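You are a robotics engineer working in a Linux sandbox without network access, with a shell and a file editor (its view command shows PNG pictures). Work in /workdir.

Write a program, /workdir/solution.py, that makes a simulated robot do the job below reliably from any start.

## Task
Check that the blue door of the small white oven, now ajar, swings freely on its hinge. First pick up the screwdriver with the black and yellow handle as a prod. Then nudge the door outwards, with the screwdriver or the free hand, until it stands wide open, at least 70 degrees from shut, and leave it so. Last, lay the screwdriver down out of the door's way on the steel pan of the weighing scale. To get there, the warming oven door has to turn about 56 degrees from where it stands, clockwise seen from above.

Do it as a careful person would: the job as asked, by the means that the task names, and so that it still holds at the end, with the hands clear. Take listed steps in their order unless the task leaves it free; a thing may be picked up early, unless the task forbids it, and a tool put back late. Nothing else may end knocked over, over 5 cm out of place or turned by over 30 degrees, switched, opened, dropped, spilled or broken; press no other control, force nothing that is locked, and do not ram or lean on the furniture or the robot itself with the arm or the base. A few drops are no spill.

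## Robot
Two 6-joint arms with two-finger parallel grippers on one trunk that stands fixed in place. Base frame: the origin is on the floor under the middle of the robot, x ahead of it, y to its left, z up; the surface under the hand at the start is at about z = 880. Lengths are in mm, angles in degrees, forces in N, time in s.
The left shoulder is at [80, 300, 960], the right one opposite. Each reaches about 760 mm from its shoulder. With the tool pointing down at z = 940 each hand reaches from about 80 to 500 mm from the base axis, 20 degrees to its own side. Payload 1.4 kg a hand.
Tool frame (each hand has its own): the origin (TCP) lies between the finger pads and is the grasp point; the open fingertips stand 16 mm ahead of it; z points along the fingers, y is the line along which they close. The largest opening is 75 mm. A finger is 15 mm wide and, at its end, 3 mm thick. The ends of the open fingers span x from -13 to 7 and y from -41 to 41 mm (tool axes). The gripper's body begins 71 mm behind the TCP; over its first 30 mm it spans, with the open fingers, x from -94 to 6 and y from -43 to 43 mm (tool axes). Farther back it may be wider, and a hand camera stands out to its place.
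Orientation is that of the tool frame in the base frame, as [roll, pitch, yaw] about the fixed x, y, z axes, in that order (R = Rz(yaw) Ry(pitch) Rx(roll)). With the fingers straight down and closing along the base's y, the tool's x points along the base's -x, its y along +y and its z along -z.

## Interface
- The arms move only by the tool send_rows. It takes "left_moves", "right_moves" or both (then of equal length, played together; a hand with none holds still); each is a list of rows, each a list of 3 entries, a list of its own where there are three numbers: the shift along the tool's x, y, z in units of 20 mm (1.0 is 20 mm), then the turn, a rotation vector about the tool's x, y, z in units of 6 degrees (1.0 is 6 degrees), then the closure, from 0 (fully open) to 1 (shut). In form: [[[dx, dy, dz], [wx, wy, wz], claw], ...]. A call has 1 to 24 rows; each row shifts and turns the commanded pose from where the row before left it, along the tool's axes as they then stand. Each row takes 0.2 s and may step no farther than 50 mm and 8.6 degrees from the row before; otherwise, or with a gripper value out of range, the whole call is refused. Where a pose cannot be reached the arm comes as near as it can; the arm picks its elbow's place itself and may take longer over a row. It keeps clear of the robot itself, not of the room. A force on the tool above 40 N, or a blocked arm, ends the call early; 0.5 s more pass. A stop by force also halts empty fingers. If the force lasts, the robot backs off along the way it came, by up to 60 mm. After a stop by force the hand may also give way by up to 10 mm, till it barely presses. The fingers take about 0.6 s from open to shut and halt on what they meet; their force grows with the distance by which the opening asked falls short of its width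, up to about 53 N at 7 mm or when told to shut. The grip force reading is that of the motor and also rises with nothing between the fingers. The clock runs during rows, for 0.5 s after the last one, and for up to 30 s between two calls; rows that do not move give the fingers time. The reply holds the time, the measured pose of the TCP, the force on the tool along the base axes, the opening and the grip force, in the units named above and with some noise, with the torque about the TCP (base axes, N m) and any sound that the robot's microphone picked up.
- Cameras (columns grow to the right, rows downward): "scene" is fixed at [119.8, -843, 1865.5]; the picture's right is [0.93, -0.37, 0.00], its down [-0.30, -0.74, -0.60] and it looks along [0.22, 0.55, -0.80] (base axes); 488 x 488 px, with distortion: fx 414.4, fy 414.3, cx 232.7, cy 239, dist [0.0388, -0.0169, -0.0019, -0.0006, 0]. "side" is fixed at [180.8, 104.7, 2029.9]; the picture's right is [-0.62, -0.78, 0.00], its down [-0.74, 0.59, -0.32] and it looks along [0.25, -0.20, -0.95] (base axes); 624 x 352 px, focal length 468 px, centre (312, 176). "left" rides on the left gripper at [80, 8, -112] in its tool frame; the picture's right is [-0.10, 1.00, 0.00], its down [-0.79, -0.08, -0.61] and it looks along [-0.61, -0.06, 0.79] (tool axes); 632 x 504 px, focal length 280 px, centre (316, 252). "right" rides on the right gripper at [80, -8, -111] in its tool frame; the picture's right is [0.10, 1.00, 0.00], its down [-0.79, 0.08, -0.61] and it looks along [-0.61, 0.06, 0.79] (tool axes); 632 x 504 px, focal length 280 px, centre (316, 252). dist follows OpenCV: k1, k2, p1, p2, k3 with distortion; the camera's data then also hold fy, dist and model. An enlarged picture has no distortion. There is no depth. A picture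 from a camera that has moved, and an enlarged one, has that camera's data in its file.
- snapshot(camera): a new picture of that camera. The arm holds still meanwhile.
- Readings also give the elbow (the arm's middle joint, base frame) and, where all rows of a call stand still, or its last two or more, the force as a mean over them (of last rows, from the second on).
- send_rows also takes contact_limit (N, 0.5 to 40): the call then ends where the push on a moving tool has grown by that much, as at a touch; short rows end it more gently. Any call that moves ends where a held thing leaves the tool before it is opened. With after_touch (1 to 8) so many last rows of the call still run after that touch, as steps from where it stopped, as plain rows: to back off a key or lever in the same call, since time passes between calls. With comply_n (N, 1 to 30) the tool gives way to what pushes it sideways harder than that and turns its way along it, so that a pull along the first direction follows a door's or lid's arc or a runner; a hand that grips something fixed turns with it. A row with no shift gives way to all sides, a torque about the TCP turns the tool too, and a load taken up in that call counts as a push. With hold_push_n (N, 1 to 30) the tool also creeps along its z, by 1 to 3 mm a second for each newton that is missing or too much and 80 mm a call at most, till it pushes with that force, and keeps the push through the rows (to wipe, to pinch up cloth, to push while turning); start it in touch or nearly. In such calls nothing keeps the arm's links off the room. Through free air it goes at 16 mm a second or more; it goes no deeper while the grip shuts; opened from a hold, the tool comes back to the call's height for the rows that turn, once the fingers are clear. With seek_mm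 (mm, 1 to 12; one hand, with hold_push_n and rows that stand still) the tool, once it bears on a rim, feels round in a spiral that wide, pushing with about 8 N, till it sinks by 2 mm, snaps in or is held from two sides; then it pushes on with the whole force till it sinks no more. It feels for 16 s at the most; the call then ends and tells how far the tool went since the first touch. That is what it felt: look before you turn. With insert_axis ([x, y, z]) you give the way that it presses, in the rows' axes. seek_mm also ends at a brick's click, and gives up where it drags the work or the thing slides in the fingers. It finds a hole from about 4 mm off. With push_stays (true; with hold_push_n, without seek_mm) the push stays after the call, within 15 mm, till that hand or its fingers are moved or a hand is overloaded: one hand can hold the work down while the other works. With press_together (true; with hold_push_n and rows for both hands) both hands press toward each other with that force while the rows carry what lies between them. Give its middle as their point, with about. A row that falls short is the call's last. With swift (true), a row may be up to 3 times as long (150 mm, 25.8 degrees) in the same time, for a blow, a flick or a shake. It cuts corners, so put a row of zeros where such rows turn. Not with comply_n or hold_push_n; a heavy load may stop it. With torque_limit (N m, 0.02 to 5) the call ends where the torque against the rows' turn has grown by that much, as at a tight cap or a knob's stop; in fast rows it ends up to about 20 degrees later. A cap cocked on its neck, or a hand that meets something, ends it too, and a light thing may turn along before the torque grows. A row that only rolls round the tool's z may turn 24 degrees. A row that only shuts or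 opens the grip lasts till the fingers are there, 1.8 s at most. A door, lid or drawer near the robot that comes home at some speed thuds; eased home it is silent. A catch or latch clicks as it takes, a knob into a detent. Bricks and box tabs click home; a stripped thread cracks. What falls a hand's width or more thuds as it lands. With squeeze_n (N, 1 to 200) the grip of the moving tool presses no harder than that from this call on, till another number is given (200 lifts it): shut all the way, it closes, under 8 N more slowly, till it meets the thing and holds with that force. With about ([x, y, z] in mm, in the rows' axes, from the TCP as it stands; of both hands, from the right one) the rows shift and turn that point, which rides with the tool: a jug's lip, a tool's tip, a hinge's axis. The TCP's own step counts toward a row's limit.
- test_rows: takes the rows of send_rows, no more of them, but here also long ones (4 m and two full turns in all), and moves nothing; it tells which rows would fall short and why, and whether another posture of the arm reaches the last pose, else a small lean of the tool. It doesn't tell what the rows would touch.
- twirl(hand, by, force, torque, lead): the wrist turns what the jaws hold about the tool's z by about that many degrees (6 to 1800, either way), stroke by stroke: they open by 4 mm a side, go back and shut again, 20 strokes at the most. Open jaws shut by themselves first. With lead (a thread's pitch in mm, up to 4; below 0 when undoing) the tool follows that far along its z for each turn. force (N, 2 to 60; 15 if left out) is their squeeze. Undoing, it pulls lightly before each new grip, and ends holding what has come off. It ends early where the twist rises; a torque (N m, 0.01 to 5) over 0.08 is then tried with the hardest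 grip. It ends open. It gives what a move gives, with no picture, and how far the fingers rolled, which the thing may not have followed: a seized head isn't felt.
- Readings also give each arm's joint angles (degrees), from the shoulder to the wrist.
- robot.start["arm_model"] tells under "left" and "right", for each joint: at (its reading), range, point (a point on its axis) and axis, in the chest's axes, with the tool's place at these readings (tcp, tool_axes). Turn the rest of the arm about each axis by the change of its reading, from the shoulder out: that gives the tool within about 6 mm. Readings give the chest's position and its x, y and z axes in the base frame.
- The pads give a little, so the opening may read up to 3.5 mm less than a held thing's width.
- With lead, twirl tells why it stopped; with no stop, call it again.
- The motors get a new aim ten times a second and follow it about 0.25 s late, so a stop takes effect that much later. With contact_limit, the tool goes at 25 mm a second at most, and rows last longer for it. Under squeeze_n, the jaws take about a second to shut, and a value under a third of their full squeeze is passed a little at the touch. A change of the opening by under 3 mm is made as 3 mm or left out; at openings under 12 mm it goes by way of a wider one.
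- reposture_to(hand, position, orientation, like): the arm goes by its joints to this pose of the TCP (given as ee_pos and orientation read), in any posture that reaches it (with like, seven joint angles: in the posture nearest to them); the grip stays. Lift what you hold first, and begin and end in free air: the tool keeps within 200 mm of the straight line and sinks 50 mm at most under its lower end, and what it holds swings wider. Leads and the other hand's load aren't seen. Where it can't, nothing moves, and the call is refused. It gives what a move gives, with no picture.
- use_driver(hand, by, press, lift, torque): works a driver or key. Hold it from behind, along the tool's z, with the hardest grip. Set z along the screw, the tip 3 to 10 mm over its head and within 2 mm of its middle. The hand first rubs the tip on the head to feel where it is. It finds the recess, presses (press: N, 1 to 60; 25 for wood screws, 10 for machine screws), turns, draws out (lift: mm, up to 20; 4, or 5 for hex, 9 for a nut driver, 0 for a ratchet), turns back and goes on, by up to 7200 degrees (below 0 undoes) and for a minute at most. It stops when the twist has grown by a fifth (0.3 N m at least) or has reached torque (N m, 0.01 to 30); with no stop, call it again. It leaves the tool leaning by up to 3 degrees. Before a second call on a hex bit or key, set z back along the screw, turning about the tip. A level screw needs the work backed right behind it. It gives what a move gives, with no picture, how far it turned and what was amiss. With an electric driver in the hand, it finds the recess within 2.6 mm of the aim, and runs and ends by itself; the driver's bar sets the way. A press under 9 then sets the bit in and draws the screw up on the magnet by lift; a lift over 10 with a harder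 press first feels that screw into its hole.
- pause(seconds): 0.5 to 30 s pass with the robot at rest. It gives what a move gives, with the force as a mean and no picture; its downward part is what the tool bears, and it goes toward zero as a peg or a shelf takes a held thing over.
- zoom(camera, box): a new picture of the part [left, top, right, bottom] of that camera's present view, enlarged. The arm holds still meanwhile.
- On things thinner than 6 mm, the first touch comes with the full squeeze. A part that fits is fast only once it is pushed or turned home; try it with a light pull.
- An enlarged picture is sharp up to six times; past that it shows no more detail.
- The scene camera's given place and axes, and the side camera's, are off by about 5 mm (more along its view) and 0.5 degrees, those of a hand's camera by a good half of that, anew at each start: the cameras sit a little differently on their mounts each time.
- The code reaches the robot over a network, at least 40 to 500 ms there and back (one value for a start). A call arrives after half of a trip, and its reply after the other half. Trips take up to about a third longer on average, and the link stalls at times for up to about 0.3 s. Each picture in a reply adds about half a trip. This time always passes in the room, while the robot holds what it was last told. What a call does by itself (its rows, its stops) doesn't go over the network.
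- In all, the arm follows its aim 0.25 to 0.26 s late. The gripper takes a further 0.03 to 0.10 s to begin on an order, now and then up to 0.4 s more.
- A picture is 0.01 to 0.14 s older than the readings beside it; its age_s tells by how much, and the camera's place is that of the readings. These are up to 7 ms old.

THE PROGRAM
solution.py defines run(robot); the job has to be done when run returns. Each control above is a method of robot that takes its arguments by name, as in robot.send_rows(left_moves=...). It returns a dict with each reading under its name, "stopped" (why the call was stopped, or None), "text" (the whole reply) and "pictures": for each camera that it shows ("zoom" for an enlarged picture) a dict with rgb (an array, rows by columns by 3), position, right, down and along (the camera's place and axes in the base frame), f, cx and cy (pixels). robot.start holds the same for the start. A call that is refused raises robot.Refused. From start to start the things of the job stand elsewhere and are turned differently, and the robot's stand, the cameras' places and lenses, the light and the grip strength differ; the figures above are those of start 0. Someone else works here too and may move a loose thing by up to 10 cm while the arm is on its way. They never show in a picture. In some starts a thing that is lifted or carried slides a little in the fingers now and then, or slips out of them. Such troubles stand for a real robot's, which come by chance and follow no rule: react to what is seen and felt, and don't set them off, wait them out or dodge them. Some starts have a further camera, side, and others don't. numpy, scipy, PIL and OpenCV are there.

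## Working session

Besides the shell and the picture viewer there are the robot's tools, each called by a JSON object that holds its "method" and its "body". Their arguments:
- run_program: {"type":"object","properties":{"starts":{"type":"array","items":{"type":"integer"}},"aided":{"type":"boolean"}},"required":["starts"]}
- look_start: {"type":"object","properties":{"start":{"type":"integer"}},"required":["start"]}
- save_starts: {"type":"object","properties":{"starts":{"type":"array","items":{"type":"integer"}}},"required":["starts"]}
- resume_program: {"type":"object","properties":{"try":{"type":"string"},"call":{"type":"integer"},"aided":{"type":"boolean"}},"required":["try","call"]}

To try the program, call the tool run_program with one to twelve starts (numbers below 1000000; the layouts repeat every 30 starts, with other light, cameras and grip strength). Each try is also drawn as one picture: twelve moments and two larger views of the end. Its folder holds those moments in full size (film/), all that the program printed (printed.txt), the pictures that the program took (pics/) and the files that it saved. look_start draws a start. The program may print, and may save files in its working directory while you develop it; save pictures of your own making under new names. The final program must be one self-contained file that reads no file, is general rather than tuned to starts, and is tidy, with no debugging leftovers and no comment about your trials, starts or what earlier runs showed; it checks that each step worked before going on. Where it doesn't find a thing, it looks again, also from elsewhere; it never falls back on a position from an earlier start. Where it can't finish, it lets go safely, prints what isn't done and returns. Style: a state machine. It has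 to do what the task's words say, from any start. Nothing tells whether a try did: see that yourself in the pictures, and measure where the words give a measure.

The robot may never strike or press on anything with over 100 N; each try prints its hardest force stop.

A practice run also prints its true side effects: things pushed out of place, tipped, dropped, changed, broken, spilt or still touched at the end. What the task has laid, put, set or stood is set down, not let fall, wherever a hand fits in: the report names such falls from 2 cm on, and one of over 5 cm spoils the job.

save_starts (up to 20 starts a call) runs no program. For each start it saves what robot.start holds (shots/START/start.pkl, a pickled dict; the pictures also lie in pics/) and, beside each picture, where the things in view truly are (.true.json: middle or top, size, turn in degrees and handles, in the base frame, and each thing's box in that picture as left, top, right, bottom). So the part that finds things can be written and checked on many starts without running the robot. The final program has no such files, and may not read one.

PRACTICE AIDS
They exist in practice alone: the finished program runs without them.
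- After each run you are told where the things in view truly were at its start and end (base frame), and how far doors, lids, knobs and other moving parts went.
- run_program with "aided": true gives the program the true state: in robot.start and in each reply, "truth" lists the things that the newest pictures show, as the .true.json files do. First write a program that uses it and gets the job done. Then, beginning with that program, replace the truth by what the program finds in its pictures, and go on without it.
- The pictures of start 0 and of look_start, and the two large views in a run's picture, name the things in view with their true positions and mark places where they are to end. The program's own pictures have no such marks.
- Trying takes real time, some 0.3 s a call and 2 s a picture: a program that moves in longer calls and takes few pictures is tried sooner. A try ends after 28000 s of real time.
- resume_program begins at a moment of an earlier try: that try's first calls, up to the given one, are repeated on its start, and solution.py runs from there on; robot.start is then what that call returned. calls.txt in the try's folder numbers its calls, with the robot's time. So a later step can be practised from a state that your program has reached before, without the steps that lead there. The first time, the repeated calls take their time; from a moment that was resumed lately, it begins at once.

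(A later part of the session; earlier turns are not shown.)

```bash
cd /workdir; cat dev/src/a_geometry.py dev/src/b_arm.py dev/src/c_things.py dev/src/d_views.py
```

```text
"""Opens the oven door with the screwdriver as a prod, then lays the screwdriver on the scale.

Lengths are in mm and angles in degrees, in the robot's base frame. The oven, its door, the scale
and the screwdriver are found by fitting their shapes to the pictures. Every motion is planned
against these shapes, and a state machine (class Job) checks each step before it takes the next.
"""
from collections import namedtuple

import cv2
import numpy as np
from scipy.linalg import block_diag
from scipy.spatial.transform import Rotation

# ------------------------------------------------------------------------------------ geometry

BENCH_Z = 880.0
UP = np.array([0.0, 0.0, 1.0])
RANDOM = np.random.default_rng(0)


def turn(axis, degrees):
    """Rotation matrices about the coordinate axis 0, 1 or 2, for any array of angles."""
    a = np.radians(np.asarray(degrees, float))
    i, j = (axis + 1) % 3, (axis + 2) % 3
    m = np.zeros(a.shape + (3, 3))
    m[..., axis, axis] = 1.0
    m[..., i, i] = m[..., j, j] = np.cos(a)
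    m[..., j, i] = np.sin(a)
    m[..., i, j] = -np.sin(a)
    return m


def spin(rotation_vector):
    return Rotation.from_rotvec(rotation_vector, degrees=True).as_matrix()


def spin_of(matrix):
    return Rotation.from_matrix(matrix).as_rotvec(degrees=True)


def apply(matrix, vector):
    return (matrix @ np.asarray(vector, float)[..., None])[..., 0]


def dot(a, b):
    return np.einsum("...i,...i->...", a, b)


def squares(values):
    return dot(values, values)


def norm(vector):
    return np.sqrt(squares(vector))


def unit(vector):
    return vector / (norm(vector)[..., None] + 1e-12)


def wrap(degrees):
    return (np.asarray(degrees) + 180.0) % 360.0 - 180.0


def bearing(vector):
    return np.degrees(np.arctan2(vector[..., 1], vector[..., 0]))


def excess(value):
    return np.maximum(value, 0.0)


def grid(*axes):
    """All combinations of the given values, one to a row."""
    return np.stack(np.meshgrid(*axes, indexing="ij"), -1).reshape(-1, len(axes)).astype(float)


class Frame:
    """A place and an orientation; either may be a whole array of them."""

    def __init__(self, origin, axes):
        self.origin, self.axes = np.asarray(origin, float), np.asarray(axes, float)

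    @staticmethod
    def level(x, y, yaw, z=0.0):
        return Frame(np.stack(np.broadcast_arrays(x, y, z), -1), turn(2, yaw))

    def __getitem__(self, index):
        return Frame(self.origin[index], self.axes[index])

    def __matmul__(self, other):
        return Frame(self.origin + apply(self.axes, other.origin), self.axes @ other.axes)

    def inverse(self):
        back = np.swapaxes(self.axes, -1, -2)
        return Frame(-apply(back, self.origin), back)

    def moved(self, shift):
        return Frame(self.origin + shift, self.axes)

    def outward(self, points):
        return np.asarray(points, float) @ np.swapaxes(self.axes, -1, -2) + self.origin[..., None, :]

    def inward(self, points):
        return (points - (self.origin if self.origin.ndim == 1 else self.origin[..., None, :])) @ self.axes


BASE = Frame(np.zeros(3), np.eye(3))


def camera_frame(picture):
    return Frame(picture["position"], np.column_stack([picture[axis] for axis in ("right", "down", "along")]))


class Box:
    """A box that spans the ranges x, y and z of a frame."""

    def __init__(self, frame, x, y, z):
        self.frame = frame
        self.low, self.high = np.array([x, y, z], float).T

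    def corners(self):
        return self.frame.outward(grid(*zip(self.low, self.high)))

    def distance(self, points):
        """Signed distance: negative inside."""
        p = self.frame.inward(points)
        x, y, z = (np.maximum(self.low[k] - p[..., k], p[..., k] - self.high[k]) for k in range(3))
        outside = np.sqrt(excess(x) ** 2 + excess(y) ** 2 + excess(z) ** 2)
        return outside + np.minimum(np.maximum(np.maximum(x, y), z), 0.0)

    def hides(self, points, eye):
        """Whether the box stands between the eye and each point."""
        start = self.frame.inward(eye)
        way = self.frame.inward(points) - start + 1e-9
        a, b = (self.low + 1.0 - start) / way, (self.high - 1.0 - start) / way
        enter, leave = np.minimum(a, b).max(-1), np.maximum(a, b).min(-1)
        return (enter < leave) & (enter < 1.0) & (leave > 0.0)


class Rod:
    """A rod with round ends; its ends may be whole arrays of points."""

    def __init__(self, start, end, radius):
        self.start, self.radius = np.asarray(start, float)[..., None, :], radius
        self.way = np.asarray(end, float)[..., None, :] - self.start

    def distance(self, points):
        offset = points - self.start
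        along = np.clip(dot(offset, self.way) / squares(self.way), 0.0, 1.0)
        return norm(offset - along[..., None] * self.way) - self.radius


def beads(start, end, radius, count):
    """A row of spheres, each given as x, y, z and radius."""
    return np.column_stack([np.linspace(start, end, count), np.linspace(*np.broadcast_to(radius, 2), count)])


# ------------------------------------------------------------------------------------- the arms

FULL_OPENING = 75.0
SHOULDER_OUT, UPPER_ARM, FOREARM, WRIST = 20.0, 264.0, np.array([245.0, 0.0, 60.0]), 74.0
TCP_FROM_WRIST = np.array([44.0, 0.0, 166.3])
TOOL_AXES = np.array([[0.0, 0.0, 1.0], [0.0, 1.0, 0.0], [-1.0, 0.0, 0.0]])
NEARLY_STRAIGHT_ELBOW, NEARLY_FOLDED_WRIST = 24.0, 10.0
PLATE = Box(BASE, (-78, 162), (-432, 432), (797, 859))
MAST = beads((-40, 0, 880), (-40, 0, 1540), 38, 12)


def finger_spheres(opening):
    """The fingers, in the tool's frame: first their ends, then their roots."""
    half = opening / 2
    ends = np.vstack([beads((2, half + 2, 12), (-2, half + 4, -2), (4, 7), 2),
                      beads((-9, half + 2, 12), (-14, half + 5, -4), (4, 7), 2), [[-5, half + 8, -16, 10]]])
    roots = np.vstack([beads((-6, half + 13, -33), (-8, half + 19, -50), (12, 15), 2),
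                       beads((-24, half + 9, -22), (-42, half + 13, -40), (11, 13), 2),
                       beads((-12, half + 18, -62), (-80, half + 18, -62), 15, 4)])
    return [np.vstack([part, part * [1, -1, 1, 1]]) for part in (ends, roots)]


def join(parts):
    """All centres and all radii of several groups of spheres."""
    centres, radii = zip(*parts.values())
    return np.concatenate(centres, -2), np.concatenate(radii)


class Arm:
    """Kinematics and a sphere model of one arm. Joint angles count as on the right arm."""

    UPPER = beads((0, 0, 105), (0, 0, UPPER_ARM), 45, 4)
    FORE = np.vstack([[[25, 0, 45, 45]], beads((70, 0, 60), FOREARM, 38, 5)])
    WRIST_MOTORS = np.vstack([beads((40, 0, 0), (WRIST, 0, 0), 40, 2), [[WRIST, 0, 62, 42]]])
    PALM = np.vstack([np.column_stack([grid((-76, -44, -12), (-27, 0, 27), (-84,)), np.full(9, 22.0)]),
                      beads((-44, 0, -110), (-44, 0, -170), 33, 3), beads((-5, -24, -67), (-5, 24, -67), 12, 4),
                      [[-82, 0, -110, 20]]])

    def __init__(self, name, start):
        self.name = name
        self.side = 1.0 if name == "left" else -1.0
        self.foot = np.array([60.0, 300.0 * self.side, 960.0])
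        ranges = np.delete(np.array(start["arm_model"][name]["range"], float), 2, 0)
        self.low, self.high = np.sort([self.mirrored(end) for end in ranges.T], 0)
        self.low[2], self.low[4], self.high[4] = NEARLY_STRAIGHT_ELBOW, NEARLY_FOLDED_WRIST, 180 - NEARLY_FOLDED_WRIST
        self.lens = self.tool_in(start).inverse() @ camera_frame(start["pictures"][name])
        camera = self.lens.origin
        self.camera = np.vstack([beads((0, camera[1], -125), camera * [0.65, 1, 1] - 8 * UP, 10, 3),
                                 [[*(camera + [8, 0, -10]), 21]]])

    def mirrored(self, angles):
        if self.side < 0:
            return np.array(angles, float)
        return np.array([-1, 1, 1, 1, -1, -1]) * angles + np.array([0, 0, 0, 0, 180.0, 0])

    def joints_in(self, reply):
        return self.mirrored(np.delete(np.array(reply[self.name + "_joint angles"], float), 2))

    def tool_in(self, reply):
        axes = Rotation.from_euler("xyz", reply[self.name + "_orientation"], degrees=True).as_matrix()
        return Frame(reply[self.name + "_ee_pos"], axes)

    def links(self, q):
        """Frames of the upper arm, the forearm, the wrist and the tool."""
        plane = turn(2, q[..., 0])
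        upper = Frame(self.foot + SHOULDER_OUT * plane[..., 0], plane @ turn(1, q[..., 1]))
        fore = upper @ Frame(UPPER_ARM * UP, turn(1, q[..., 2] - 90.0))
        wrist = fore @ Frame(FOREARM, turn(1, q[..., 3]))
        hand = turn(2, 90.0 - q[..., 4]) @ turn(0, q[..., 5]) @ TOOL_AXES
        tool = wrist @ Frame(np.array([WRIST, 0.0, 0.0]) + apply(hand, TCP_FROM_WRIST), hand)
        return upper, fore, wrist, tool

    def tool(self, q):
        return self.links(q)[-1]

    def solve(self, tool):
        """Joint angles for tool poses; a pose out of reach gives an elbow beyond its limit."""
        centre = tool.origin - apply(tool.axes, TCP_FROM_WRIST) - self.foot
        q1 = bearing(centre)
        axes = turn(2, -q1) @ tool.axes
        pitch = np.degrees(np.arctan2(-axes[..., 2, 2], axes[..., 0, 2]))
        q5 = 90.0 - np.degrees(np.arcsin(np.clip(axes[..., 1, 2], -1.0, 1.0)))
        rest = turn(2, q5 - 90.0) @ turn(1, -pitch) @ axes @ TOOL_AXES.T
        q6 = np.degrees(np.arctan2(rest[..., 2, 1], rest[..., 1, 1]))
        out = norm(centre[..., :2]) - SHOULDER_OUT - WRIST * np.cos(np.radians(pitch))
        up = centre[..., 2] + WRIST * np.sin(np.radians(pitch))
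        span, fore = np.hypot(out, up), norm(FOREARM)
        bend = np.arccos(np.clip((span ** 2 - UPPER_ARM ** 2 - fore ** 2) / (2 * UPPER_ARM * fore), -1, 1))
        q2 = np.degrees(np.arctan2(out, up) - np.arctan2(fore * np.sin(bend), UPPER_ARM + fore * np.cos(bend)))
        q3 = np.degrees(bend + np.arctan2(FOREARM[2], FOREARM[0]))
        q4 = wrap(pitch - q2 - q3 + 90.0)
        return np.stack([q1, q2, q3, q4, q5, q6], -1)

    def leeway(self, q):
        """How far each joint is from its nearer limit."""
        return np.minimum(q - self.low, self.high - q)

    def parts(self, links, opening):
        """The spheres that cover the arm, part by part, as centres and radii."""
        upper, fore, wrist, tool = links
        ends, roots = finger_spheres(opening)
        parts = {"upper": (upper, self.UPPER), "fore": (fore, self.FORE), "wrist": (wrist, self.WRIST_MOTORS),
                 "camera": (tool, self.camera), "hand": (tool, np.vstack([self.PALM, roots])), "fingers": (tool, ends)}
        return {name: (frame.outward(spheres[:, :3]), spheres[:, 3]) for name, (frame, spheres) in parts.items()}

    def rods(self, links):
        """A coarser model: the column, the upper arm, the forearm, the hand and its camera."""
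        upper, fore, wrist, tool = links
        bend, palm, lens = np.moveaxis(tool.outward([(-44, 0, -166), (-40, 0, -45), self.camera[-1, :3]]), -2, 0)
        return [Rod(self.foot - 90 * UP, self.foot, 48.0), Rod(upper.origin, fore.origin, 45.0),
                Rod(fore.origin + 50 * fore.axes[..., 2], wrist.origin, 42.0), Rod(bend, palm, 75.0), Rod(bend, lens, 25.0)]


# ------------------------------------------------------------------------------------ the things

DOOR_AJAR, DOOR_REQUIRED, DOOR_AIM = 30.0, 70.0, 86.0
DOOR_WIDTH, DOOR_HALF_THICKNESS = 334.0, 9.0
PAN_Z = BENCH_Z + 50.0
BENCH_FRONT = -270.0

# The screwdriver's frame: origin in the middle of the black grip, x towards the blade.
BUTT, CAP_END, NECK, COLLAR_END, BLADE, TIP = -52.0, -32.0, 31.0, 55.0, 145.0, 161.0
PROFILE = np.array([(BUTT, 0.0), (-51.2, 7.0), (-49.8, 11.5), (-47.0, 14.3), (-42.0, 15.8), (-33.0, 16.0), (-14.0, 15.9),
                    (0.0, 15.6), (10.0, 15.0), (20.0, 13.6), (31.0, 11.9), (38.0, 12.4), (45.0, 13.0), (50.0, 12.6),
                    (53.5, 10.0), (COLLAR_END, 5.0)])
REST_HEIGHT, SHAFT_RADIUS = 15.5, 3.0
# The spheres grow towards the blade, which strays the most when the handle shifts in the fingers.
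DRIVER_SPHERES = np.vstack([beads((-35, 0, 0), (42, 0, 0), (17, 14), 5), beads((65, 0, 0), (TIP - 6, 0, 0), (7, 15), 6)])


def handle_radius(x):
    return np.interp(x, *PROFILE.T)


def handle_skin(x, around):
    """Points on the handle at x along it and at this angle from its z axis, with their normals."""
    radial = turn(0, around)[..., 2]
    along = np.array([1.0, 0.0, 0.0])
    slope = (handle_radius(x + 0.5) - handle_radius(x - 0.5))[:, None]
    return x[:, None] * along + handle_radius(x)[:, None] * radial, unit(radial - slope * along)


def driver_width(x):
    return 2.0 * float(handle_radius(x) if x < COLLAR_END else SHAFT_RADIUS)


def driver_frame(x, y, z, yaw, dip=0.0):
    return Frame(np.stack(np.broadcast_arrays(x, y, z), -1), turn(2, yaw) @ turn(1, dip))


def door_frame(oven, angle):
    """The door's frame: x from the hinge to the free edge, y towards the inner side."""
    return oven @ Frame(np.zeros(3), turn(2, -np.asarray(angle, float)))


def door_box(frame):
    return Box(frame, (3, DOOR_WIDTH), (-DOOR_HALF_THICKNESS, DOOR_HALF_THICKNESS), (BENCH_Z + 25, BENCH_Z + 295))


def oven_boxes(oven, angle):
    """The oven's frame has its origin under the hinge, x along the shut door and y into the oven."""
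    height = (BENCH_Z + 17, BENCH_Z + 300)
    return {"door": door_box(door_frame(oven, angle)),
            "body": Box(oven, (1, 450), (10, 331), height),
            "panel": Box(oven, (340, 450), (-9, 13), height)}


def oven_fittings(oven, angle):
    return {"handle": Box(door_frame(oven, angle), (290, 318), (-58, 0), (BENCH_Z + 85, BENCH_Z + 225)),
            "dial": Box(oven, (368, 422), (-39, 0), (BENCH_Z + 78, BENCH_Z + 132)),
            "brackets": Box(oven, (440, 474), (22, 320), (BENCH_Z, BENCH_Z + 30))}


def bench_boxes(oven):
    return {"bench": Box(oven, (-20, 2000), (BENCH_FRONT, 430), (0, BENCH_Z)),
            "back wall": Box(oven, (-900, 2000), (430, 900), (0, 3000)),
            "side wall": Box(oven, (-900, -200), (-2000, 900), (0, 3000))}


def scale_boxes(scale):
    """The scale's frame has its origin under the middle of the pan, and y away from the keys."""
    return {"scale": Box(scale, (-148, 148), (-212, 145), (BENCH_Z + 8, BENCH_Z + 34)),
            "pan": Box(scale, (-142, 142), (-139, 139), (BENCH_Z + 36, PAN_Z))}


def scale_keys(scale):
    return Box(scale, (35, 135), (-205, -155), (BENCH_Z, BENCH_Z + 45))


# ------------------------------------------------------------------------------------- pictures

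Edges = namedtuple("Edges", "view locate normals looks")


class View:
    """A picture with its camera. Colours are kept as yellowness, brightness and redness (logarithmic)."""

    def __init__(self, picture, correction=BASE):
        self.frame = correction @ camera_frame(picture)
        self.focal = np.array([picture["f"], picture.get("fy", picture["f"])], float)
        self.centre = np.array([picture["cx"], picture["cy"]], float) - 0.5
        self.lens = np.array(picture.get("dist", np.zeros(5)), float)
        red, green, blue = np.log(np.moveaxis(np.asarray(picture["rgb"], np.float32), -1, 0) + 12.0)
        self.colour = np.dstack([(red + green) / 2 - blue, (red + green + blue) / 3, red - green])
        self.colour = cv2.GaussianBlur(self.colour, (0, 0), 0.7)
        self.size = np.array(self.colour.shape[1::-1])
        self.open = np.ones(self.colour.shape[:2], np.float32)

    def depth(self, points):
        return self.frame.inward(points)[..., 2]

    def pixels(self, points, frame=None):
        p = (frame or self.frame).inward(points)
        x, y = np.moveaxis(np.clip(p[..., :2] / np.maximum(p[..., 2:], 1e-3), -20, 20), -1, 0)
        k1, k2, p1, p2, k3 = self.lens
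        r2 = np.minimum(x * x + y * y, 1.5)
        gain = 1 + r2 * (k1 + r2 * (k2 + r2 * k3))
        bent = [x * gain + 2 * p1 * x * y + p2 * (r2 + 2 * x * x), y * gain + 2 * p2 * x * y + p1 * (r2 + 2 * y * y)]
        return np.stack(bent, -1) * self.focal + self.centre

    def on_level(self, pixels, z):
        """Where the rays through these pixels meet the height z."""
        flat = (np.reshape(pixels, (-1, 1, 2)) - self.centre) / self.focal
        flat = cv2.undistortPoints(flat, np.eye(3), self.lens)[:, 0]
        rays = np.column_stack([flat, np.ones(len(flat))]) @ self.frame.axes.T
        return self.frame.origin + rays * ((z - self.frame.origin[2]) / np.minimum(rays[:, 2], -0.02))[:, None]

    def cover(self, centres, radii):
        """Marks the parts of the picture that these spheres hide."""
        depth = self.depth(centres)
        front = depth > radii + 5.0
        for pixel, size in zip(self.pixels(centres[front]), self.focal[0] * radii[front] / depth[front]):
            cv2.circle(self.open, (int(round(pixel[0])), int(round(pixel[1]))), int(size + 1), 0.0, -1)

    @staticmethod
    def sample(image, pixels):
        """Values of an image at these pixels, zero outside it."""
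        flat = np.reshape(pixels, (-1, 2)).astype(np.float32)
        padded = np.pad(flat, ((0, 512 - len(flat) % 512), (0, 0))).reshape(-1, 512, 2)
        values = cv2.remap(image, padded, None, cv2.INTER_LINEAR, borderMode=cv2.BORDER_CONSTANT)
        return values.reshape((-1,) + image.shape[2:])[:len(flat)].reshape(pixels.shape[:-1] + image.shape[2:])

    def shows(self, points, boxes=()):
        seen = self.sample(self.open, self.pixels(points)) > 0.99
        for box in boxes:
            seen &= ~box.hides(points, self.frame.origin)
        return seen

    def find_edges(self, pixels, normals, looks, reach):
        """Searches along each normal for a colour step (inside minus outside) that has the expected look."""
        steps = np.arange(-reach - 2, reach + 3)
        line = pixels[:, None] + steps[:, None] * normals[:, None]
        value = (self.sample(self.colour, line) * looks[:, None]).sum(-1)
        clear = self.sample(self.open, line) > 0.99
        rise = (value[:, :-2] - value[:, 2:]) * (clear[:, :-2] & clear[:, 2:])
        near = np.exp(-0.5 * (steps[2:-2] / (reach + 0.5)) ** 2)
        best = np.argmax(rise[:, 1:-1] * near, 1) + 1
        left, peak, right = (rise[np.arange(len(best)), best + k] for k in (-1, 0, 1))
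        offset = steps[best + 1] + np.clip(0.5 * (left - right) / np.minimum(left - 2 * peak + right, -1e-6), -1, 1)
        return offset, np.clip((peak - 0.03) / 0.12, 0.0, 1.0)


def fit_edges(outline, guess, mean, spread, reaches):
    """Adjusts parameters until the edges that outline(parameters) predicts lie on those in the pictures.

    The parameters are held near mean as far as spread says. Returns them with the share of the
    predicted edge points that were found, and the number of these points.
    """
    params, mean, spread = (np.array(v, float) for v in (guess, mean, spread))
    share, count = 0.0, 0
    for reach in reaches:
        groups = [edges for edges in outline(params) if len(edges.normals)]
        if not groups:
            return params, 0.0, 0

        def across(p):
            return np.concatenate([(edges.locate(p) * edges.normals).sum(1) for edges in groups])

        found = [e.view.find_edges(e.locate(params), e.normals, e.looks, reach) for e in groups]
        offset, strength = (np.concatenate(part) for part in zip(*found))
        now = across(params)
        slope = np.column_stack([(across(params + 0.01 * step) - now) / 0.01 for step in np.diag(spread)])
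        prior, change = (mean - params) / spread, np.zeros(len(params))
        for width in np.geomspace(reach, max(0.8, reach / 5), 6):
            weight = 0.3 * strength / (1 + ((offset - slope @ change) / width) ** 2) ** 2 / max(1.0, width / 2) ** 2
            change = np.linalg.solve((slope.T * weight) @ slope + np.eye(len(params)),
                                     (slope.T * weight) @ offset + prior)
        params = params + change * spread
        share, count = np.mean((np.abs(offset - slope @ change) < 1.5) & (strength > 0.3)), len(offset)
    return params, share, count


def box_outline(view, box, others, spacing=12.0):
    """Points on the visible outline of a box, in its frame, with their outward normals in the picture."""
    eye = box.frame.inward(view.frame.origin)
    ends = np.array([box.low, box.high])
    faces = np.array([eye < box.low, eye > box.high])
    points, ways = [np.empty((0, 3))], [np.empty((0, 3))]
    for axis, a, b in grid(range(3), range(2), range(2)).astype(int):
        i, j = (axis + 1) % 3, (axis + 2) % 3
        run = np.arange(box.low[axis] + spacing, box.high[axis] - 0.6 * spacing, spacing)
        if faces[a, i] != faces[b, j]:
            edge = np.empty((len(run), 3))
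            edge[:, axis], edge[:, i], edge[:, j] = run, ends[a, i], ends[b, j]
            points.append(edge)
            ways.append(np.tile(np.eye(3)[axis], (len(run), 1)))
    points, ways = np.vstack(points), np.vstack(ways)
    seen = view.shows(box.frame.outward(points), others)
    points, ways = points[seen], ways[seen]
    here = view.pixels(box.frame.outward(points))
    normals = unit(view.pixels(box.frame.outward(points + ways)) - here)[:, ::-1] * [1, -1]
    inward = view.pixels(box.frame.outward(points + unit(ends.mean(0) - points))) - here
    return points, -normals * np.sign((normals * inward).sum(1))[:, None]


def box_edges(view, shapes, params, looks, camera=None):
    """Edges of the boxes shapes(params) that have a look; camera(params) may give the camera's frame."""
    boxes = shapes(params)
    parts = {name: box_outline(view, boxes[name], [b for n, b in boxes.items() if n != name]) for name in looks}

    def locate(p):
        moved = shapes(p)
        points = np.vstack([moved[name].frame.outward(part[0]) for name, part in parts.items()])
        return view.pixels(points, camera(p) if camera else None)

    return Edges(view, locate, np.vstack([part[1] for part in parts.values()]),
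                 np.vstack([np.tile(looks[name], (len(part[0]), 1)) for name, part in parts.items()]))


def nudged(frame, pivot, six):
    """A frame turned about a pivot by the last three of six numbers and shifted by the first three."""
    rotation = spin(six[3:])
    return Frame(pivot + six[:3] + rotation @ (frame.origin - pivot), rotation @ frame.axes)
```

```bash
cd /workdir; cat dev/src/e_finders.py
```

```text
# ------------------------------------------------------------------------------- finding things

OVEN_LOOKS = {"door": (-1.0, 0.0, -0.5), "body": (-1.0, 1.0, 0.0), "panel": (-1.0, 1.0, 0.0), "plate": (-1.0, -0.5, 0.0)}
SCALE_LOOKS = {"scale": (-0.7, -0.5, 0.0), "pan": (-0.5, 0.7, 0.0)}
CAMERA_ERROR = np.array([4.0, 4.0, 5.0, 0.4, 0.4, 0.4])


def ramp(value, low, high):
    return np.clip((value - low) / (high - low), 0.0, 1.0).astype(np.float32)


def wood_colour(view):
    """The colour of the bench top in this picture; other colours are judged against it."""
    colours = view.colour[::3, ::3][view.open[::3, ::3] > 0.5]
    bright = colours[colours[:, 1] > np.percentile(colours[:, 1], 90) - 0.7]
    warm = bright[(bright[:, 0] > 0.15) & (bright[:, 0] < 0.65)]
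    if len(warm) < 50:
        return np.array([0.3, np.median(bright[:, 1]), 0.13])
    return np.median(warm[warm[:, 0] > np.percentile(warm[:, 0], 80) - 0.1], 0)


def blobs(mask, most):
    """Middles of the largest patches in a mask."""
    _, _, stats, middles = cv2.connectedComponentsWithStats(mask.astype(np.uint8))
    order = np.argsort(-stats[1:, cv2.CC_STAT_AREA])[:most] + 1
    return middles[order[stats[order, cv2.CC_STAT_AREA] >= 4]]


def peaks(poses, scores, apart, most):
    """The poses with the best scores that differ from each other by about this much or more."""
    found = []
    while len(found) < most and np.isfinite(scores).any():
        found.append(poses[np.argmax(scores)])
        scores = np.where(squares((poses - found[-1]) / apart) < 1.0, -np.inf, scores)
    return found


def climb(scores, start, steps):
    """Searches for the parameters with the best score, by random mixes of the steps that shrink round by round."""
    best = np.asarray(start, float)
    for size in (1.0, 0.8, 0.6, 0.4, 0.3):
        mixes = RANDOM.normal(size=(300, len(steps))) * (RANDOM.random((300, len(steps))) < 0.6)
        trials = np.vstack([best, best + size * mixes @ steps])
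        best = trials[np.argmax(scores(trials))]
    return best


def door_evidence(view):
    """Positive where the picture is as blue as the door, zero where it may be the door in shade, else negative."""
    colour = view.colour - wood_colour(view)
    blueness = -(colour[..., 0] + colour[..., 2]) / 2
    blue = ramp(blueness, 0.27, 0.39)
    return (blue + np.maximum(blue, ramp(blueness, 0.1, 0.2) * ramp(-colour[..., 1], 0.4, 0.7)) - 1) * view.open


def door_scores(view, frames, evidence):
    """How much blue each of these door poses would explain, in door areas."""
    evidence = cv2.resize(evidence, None, fx=0.25, fy=0.25, interpolation=cv2.INTER_AREA)
    corners = door_box(frames).corners()
    area = DOOR_WIDTH * 270.0 * (view.focal[0] / 4 / view.depth(corners).mean()) ** 2
    mask, scores = np.zeros(evidence.shape, np.uint8), []
    for outline in np.round(((view.pixels(corners) + 0.5) / 4 - 0.5) * 16).astype(np.int32):
        mask[:] = 0
        cv2.fillConvexPoly(mask, cv2.convexHull(outline), 1, shift=4)
        scores.append(evidence[mask > 0].sum())
    return np.array(scores) / area


def find_oven(views):
    """The oven's frame, the door's angle, and a correction for each camera; None if not found."""
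    maps = [door_evidence(view) for view in views]

    def doors(poses):
        return Frame.level(*poses.T) @ Frame((-DOOR_WIDTH / 2, 0.0, 0.0), np.eye(3))

    def scores(poses):
        return sum(door_scores(view, doors(poses), evidence) for view, evidence in zip(views, maps))

    def shapes(p):
        return {**oven_boxes(Frame.level(*p[:3]), p[3]), "plate": PLATE}

    def camera(i):
        return lambda p: nudged(views[i].frame, views[i].frame.origin, p[4 + 6 * i:10 + 6 * i])

    def outline(p):
        return [box_edges(view, shapes, p, OVEN_LOOKS, camera(i)) for i, view in enumerate(views)]

    seeds = [view.on_level(middle, BENCH_Z + 160)[0] * (1, 1, 0) for view, evidence in zip(views, maps)
             for middle in blobs(cv2.erode(evidence, np.ones((3, 3))) > 0.3, 2)]
    if not seeds:
        return None
    poses = np.vstack([seed + grid(range(-160, 161, 40), range(-160, 161, 40), range(0, 180, 12)) for seed in seeds])
    fits = []
    for pose in peaks(poses, scores(poses), (70.0, 70.0, 20.0), 5):
        pose = climb(scores, pose, np.diag([15.0, 15.0, 5.0]))
        # A slab looks the same from both ends; the hinge is at the end that puts the robot before the oven.
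        door = min((doors(pose + (0, 0, flip)) for flip in (0, 180)),
                   key=lambda frame: door_frame(frame, -DOOR_AJAR).inward(np.zeros(3))[1])
        guess = np.r_[door.origin[:2], bearing(door.axes[:, 0]) + DOOR_AJAR, DOOR_AJAR, np.zeros(6 * len(views))]
        spread = np.r_[40.0, 40.0, 6.0, 3.0, np.tile(CAMERA_ERROR, len(views))]
        p, share, count = fit_edges(outline, guess, guess, spread, (12, 10, 7, 5, 3, 3))
        LOG.append((p[:3], round(float(scores(pose[None])[0]), 2), round(float(share), 2), count))  # DEBUG
        if share > 0.4 and scores(pose[None])[0] > 0.04:
            fits.append((share * share * count, p))
    if not fits:
        return None
    _, p = max(fits, key=lambda fit: fit[0])
    return Frame.level(*p[:3]), p[3], [camera(i)(p) @ view.frame.inverse() for i, view in enumerate(views)]


def find_door_angle(views, oven):
    """The door's angle from shut; None if the door does not show well enough."""
    def outline(p):
        return [box_edges(view, lambda q: oven_boxes(oven, q[0]), p, {"door": OVEN_LOOKS["door"]}) for view in views]

    fits = [fit_edges(outline, [guess], [guess], [4.0], (7, 4, 3)) for guess in range(0, 106, 5)]
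    p, share, count = max(fits, key=lambda fit: fit[1] * fit[2] / (fit[2] + 20.0))
    return float(p[0]) if share > 0.6 and count >= 20 else None


def scale_evidence(view, blocks):
    """Where the picture looks like the steel pan, like the dark key strip, and unlike the pan; from -1 to 1."""
    colour = view.colour - wood_colour(view)
    pan = ramp(-colour[..., 0], 0.08, 0.16) * ramp(colour[..., 1], -0.55, -0.3)
    strip = ramp(-(colour[..., 0] + colour[..., 2]) / 2, 0.2, 0.27) * ramp(-colour[..., 1], 0.15, 0.35)
    visible = view.open.copy()
    for box in blocks:
        cv2.fillConvexPoly(visible, cv2.convexHull(view.pixels(box.corners()).astype(np.int32)), 0.0)
    return [(2 * likeness - 1) * visible for likeness in (pan, strip, 1 - pan)]


def find_scale(views, oven, angle):
    """The frame of the scale, which stands somewhere on the bench beside the oven; None if not found."""
    blocks = oven_boxes(oven, angle)
    maps = [scale_evidence(view, blocks.values()) for view in views]
    parts = (grid(range(-120, 121, 48), range(-120, 121, 48), [PAN_Z]),
             grid(range(-130, 131, 26), (-155, -198), [BENCH_Z + 34]),
             np.vstack([grid((-165, 165), range(-180, 141, 64), [PAN_Z]), grid(range(-120, 121, 60), [165], [PAN_Z])]))

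    def scores(poses):
        frames = oven @ Frame.level(*poses.T)
        return sum(view.sample(image, view.pixels(frames.outward(points))).mean(-1)
                   for view, images in zip(views, maps) for image, points in zip(images, parts))

    def shapes(p):
        return {**scale_boxes(oven @ Frame.level(*p)), **blocks}

    def outline(p):
        return [box_edges(view, shapes, p, SCALE_LOOKS) for view in views]

    poses = grid(range(500, 1201, 28), range(-150, 301, 28), range(-180, 180, 12))
    fits = []
    for pose in peaks(poses, scores(poses), (40.0, 40.0, 15.0), 6):
        pose = climb(scores, pose, np.diag([8.0, 8.0, 3.0]))
        p, share, count = fit_edges(outline, pose, pose, (20.0, 20.0, 5.0), (12, 8, 5, 3, 3))
        LOG.append((p, round(float(scores(p[None])[0]), 2), round(float(share), 2), count))  # DEBUG
        if scores(p[None])[0] > 0.8 and share > 0.45 and count >= 30:
            fits.append((share + 0.2 * scores(p[None])[0], p))
    return oven @ Frame.level(*max(fits, key=lambda fit: fit[0])[1]) if fits else None


def facing(view, frames):
    """Poses of the screwdriver, each rolled so that its z axis is on the camera's side."""
    eye = frames.inward(view.frame.origin).reshape(frames.origin.shape)
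    return frames @ Frame(np.zeros(3), turn(0, -bearing(eye[..., :0:-1])))


def squareness(view, frames, points, normals):
    """The cosine between each normal and the way to the camera; negative on the far side."""
    return dot(unit(frames.inward(view.frame.origin) - points), normals)


def driver_colours(view):
    """How yellow and how black each pixel is."""
    colour = view.colour - wood_colour(view)
    yellow = ramp(colour[..., 0], 0.12, 0.28) * ramp(colour[..., 1], -1.3, -0.9) * ramp(-colour[..., 2], -0.3, -0.15)
    return yellow, ramp(-colour[..., 1], 0.2, 0.5) * (1 - yellow)


def driver_scores(view, frames, colours, blocks=()):
    """How well each pose of the screwdriver agrees with what the picture shows of it, up to about 1.3."""
    yellow, black = colours
    frames = facing(view, frames)

    def read(image, local):
        points = frames.outward(local)
        return view.sample(image, view.pixels(points)), view.shows(points, blocks)

    agreement, evidence = 0.0, 0.4
    for image, places in ((yellow, (-48, -43, -37)), (black, (-26, -13, 0, 13, 25)), (yellow, (36, 44, 52))):
        points, normals = handle_skin(*grid(places, (-45, 0, 45)).T)
        likeness, seen = read(image, points)
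        weight = seen * np.clip(2.0 * squareness(view, frames, points, normals) - 0.1, 0.0, 1.0)
        agreement, evidence = agreement + (weight * (2 * likeness - 1)).mean(-1), evidence + weight.mean(-1)
    points, normals = handle_skin(*grid((-38, -20, 0, 20, 42), (-90, 90)).T)
    spill = np.prod(read(yellow + 0.4 * black, points + 5.0 * normals), 0).mean(-1)
    (left, left_seen), (on, _), (right, right_seen) = (
        read(view.colour, grid(np.arange(COLLAR_END + 12, TIP, 9.0), [y], [0.0])) for y in (-8.0, 0.0, 8.0))
    ridge = np.sqrt(excess((on - left) * (on - right))) @ [1.0, 0.5, 0.0]
    shaft = (ramp(ridge, 0.02, 0.12) * left_seen * right_seen).mean(-1)
    blade = np.prod(read(black, grid((BLADE + 3, BLADE + 8, TIP - 3, TIP + 5, TIP + 12), [0.0], [0.0])), 0) @ [1, 1, 1, -1, -1]
    return agreement / evidence - 0.5 * spill + 0.3 * shaft + 0.05 * blade


def driver_edges(view, frame_of, params, blocks=()):
    """Edges of the screwdriver: the handle's outline, its two colour borders, the shaft and the dark blade."""
    frame = facing(view, frame_of(params))
    yellow_look, black_look, steel_look = (0.7, 0.0, 0.0), (-0.3, -0.5, 0.0), (-0.5, -0.3, 0.0)
    parts = []

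    places = np.r_[BUTT + 0.5, BUTT + 1.5, -49:-44, -42:46:5, 46:COLLAR_END]
    points, normals = handle_skin(*grid(places, range(-175, 176, 10)).T)
    front = (squareness(view, frame, points, normals) > 0).astype(np.uint8).reshape(len(places), -1)
    rim = (front > cv2.erode(front, cv2.getStructuringElement(cv2.MORPH_CROSS, (3, 3)))).ravel()
    grip = (points[:, 0] > CAP_END) & (points[:, 0] < NECK)
    parts += [(points[rim & where], normals[rim & where], look) for where, look in ((grip, black_look), (~grip, yellow_look))]

    for border, way in ((CAP_END, 1.0), (NECK, -1.0)):
        points, normals = handle_skin(*grid([border], range(-50, 51, 20)).T)
        points = points[squareness(view, frame, points, normals) > 0.15]
        parts.append((points, np.tile((way, 0.0, 0.0), (len(points), 1)), (0.7, 0.3, 0.0)))

    for places, look in ((np.arange(COLLAR_END + 10, BLADE - 5, 12), steel_look), (BLADE + np.array([4, 8, 12]), black_look)):
        points = grid(places, (-SHAFT_RADIUS, SHAFT_RADIUS), [0.0])
        parts.append((points, np.sign(points) * (0, 1, 0), look))
    parts.append((grid([TIP], (-1, 0, 1), [0.0]), np.tile((1.0, 0.0, 0.0), (3, 1)), black_look))

    points, outside = (frame.outward(np.vstack([part[0] + step * part[1] for part in parts])) for step in (0.0, 1.0))
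    looks = np.vstack([np.tile(part[2], (len(part[0]), 1)) for part in parts])
    seen = view.shows(points, blocks)
    local = frame_of(params).inward(points[seen])
    return Edges(view, lambda p: view.pixels(frame_of(p).outward(local)),
                 unit(view.pixels(outside[seen]) - view.pixels(points[seen])), looks[seen])


def fit_driver(view, frame_of, guess, mean, spread, blocks=()):
    """Fits the screwdriver's pose frame_of(parameters) to one picture."""
    size = view.focal[0] / max(view.depth(frame_of(guess).origin), 60.0)
    reaches = [int(max(2, round(mm * size))) for mm in (6, 4, 3, 2)]
    return fit_edges(lambda p: [driver_edges(view, frame_of, p, blocks)], guess, mean, spread, reaches)


def find_driver(view, supports, blocks, doubt, expected=None):
    """The screwdriver lying on one of the supports (highest first), and how sure that is; None if it does not show.

    doubt gives how far (mm) its height and how far (degrees) its slope may be off in this camera.
    """
    colours = driver_colours(view)

    def frame_of(p):
        return driver_frame(*np.moveaxis(p, -1, 0))

    def scores(poses):
        return driver_scores(view, frame_of(poses), colours, blocks)

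    guesses = []
    for middle in blobs(colours[0] * view.open > 0.6, 14):
        for level, support in enumerate(supports):
            height = support.high[2] + REST_HEIGHT
            for offset in (-40.0, 43.0):
                z, yaw = grid(height + 8.0 * np.arange(-(doubt[0] // 5), doubt[0] // 5 + 1), range(0, 360, 6)).T
                places = view.on_level(middle, z + 5.0) - offset * turn(2, yaw)[..., 0] - 5.0 * UP
                rests = support.distance(places * [1, 1, 0] + support.high[2] * UP) < 10.0
                for higher in supports[:level]:
                    rests &= higher.distance(places * [1, 1, 0] + higher.high[2] * UP) > 0.0
                if rests.any():
                    poses = np.column_stack([places, yaw, 0 * yaw])[rests]
                    rating = scores(poses)
                    guesses.append((rating.max(), poses[np.argmax(rating)], height))
    guesses = sorted((guess for guess in guesses if guess[0] > -0.1), key=lambda guess: -guess[0])[:5]
    if expected:
        guesses.append((0.0, np.r_[expected.origin, bearing(expected.axes[:, 0]), 0.0], expected.origin[2]))
    results = []
    for _, pose, height in guesses:
        steps = np.diag([4.0, 4.0, 0.0, 3.0, doubt[1]])
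        steps[2, :3] = 1.5 * doubt[0] * unit(pose[:3] - view.frame.origin)
        pose = climb(scores, pose, steps)
        mean = np.r_[pose[:2], height, pose[3], 0.0]
        pose, share, count = fit_driver(view, frame_of, pose, mean, (20.0, 20.0, doubt[0], 8.0, doubt[1]), blocks)
        score = float(scores(pose))
        LOG.append((pose, score, share, count))  # DEBUG
        if score > 0.55 and share > 0.35 and count >= 50:
            results.append((frame_of(pose), score + 0.5 * share))
    return max(results, key=lambda item: item[1], default=None)


def find_load(view, tool, load):
    """Where the screwdriver sits in the hand, starting from where it is thought to be; None if it does not show."""
    axis = load.axes[:, 0]
    across = np.cross(axis, (0.0, 1.0, 0.0))
    colours = driver_colours(view)

    def in_hand(p):
        slide, sink, tilt, skew = np.moveaxis(p, -1, 0)[:4, ..., None]
        return Frame(slide * axis + sink * across, spin(skew * across) @ turn(1, tilt[..., 0])) @ load

    def seen(p):
        return tool @ in_hand(p).moved(p[..., 4:] * (0.0, 1.0, 0.0))

    def scores(poses):
        return driver_scores(view, seen(poses), colours) - squares(poses / (55.0, 22.0, 60.0, 50.0, 12.0))

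    poses = grid(range(-24, 25, 6), range(-8, 9, 4), range(-30, 31, 6), range(-12, 13, 6), [0])
    best = climb(scores, poses[np.argmax(scores(poses))], np.diag([4.0, 3.0, 4.0, 4.0, 2.5]))
    p, share, count = fit_driver(view, seen, best, best, (5.0, 4.0, 5.0, 4.0, 2.0))
    print("  load fit", best, p, round(float(share), 2), count, round(float(scores(p)), 2))  # DEBUG
    return in_hand(p) if share + scores(p) > 0.8 and count >= 12 else None


LOG = []  # DEBUG
```

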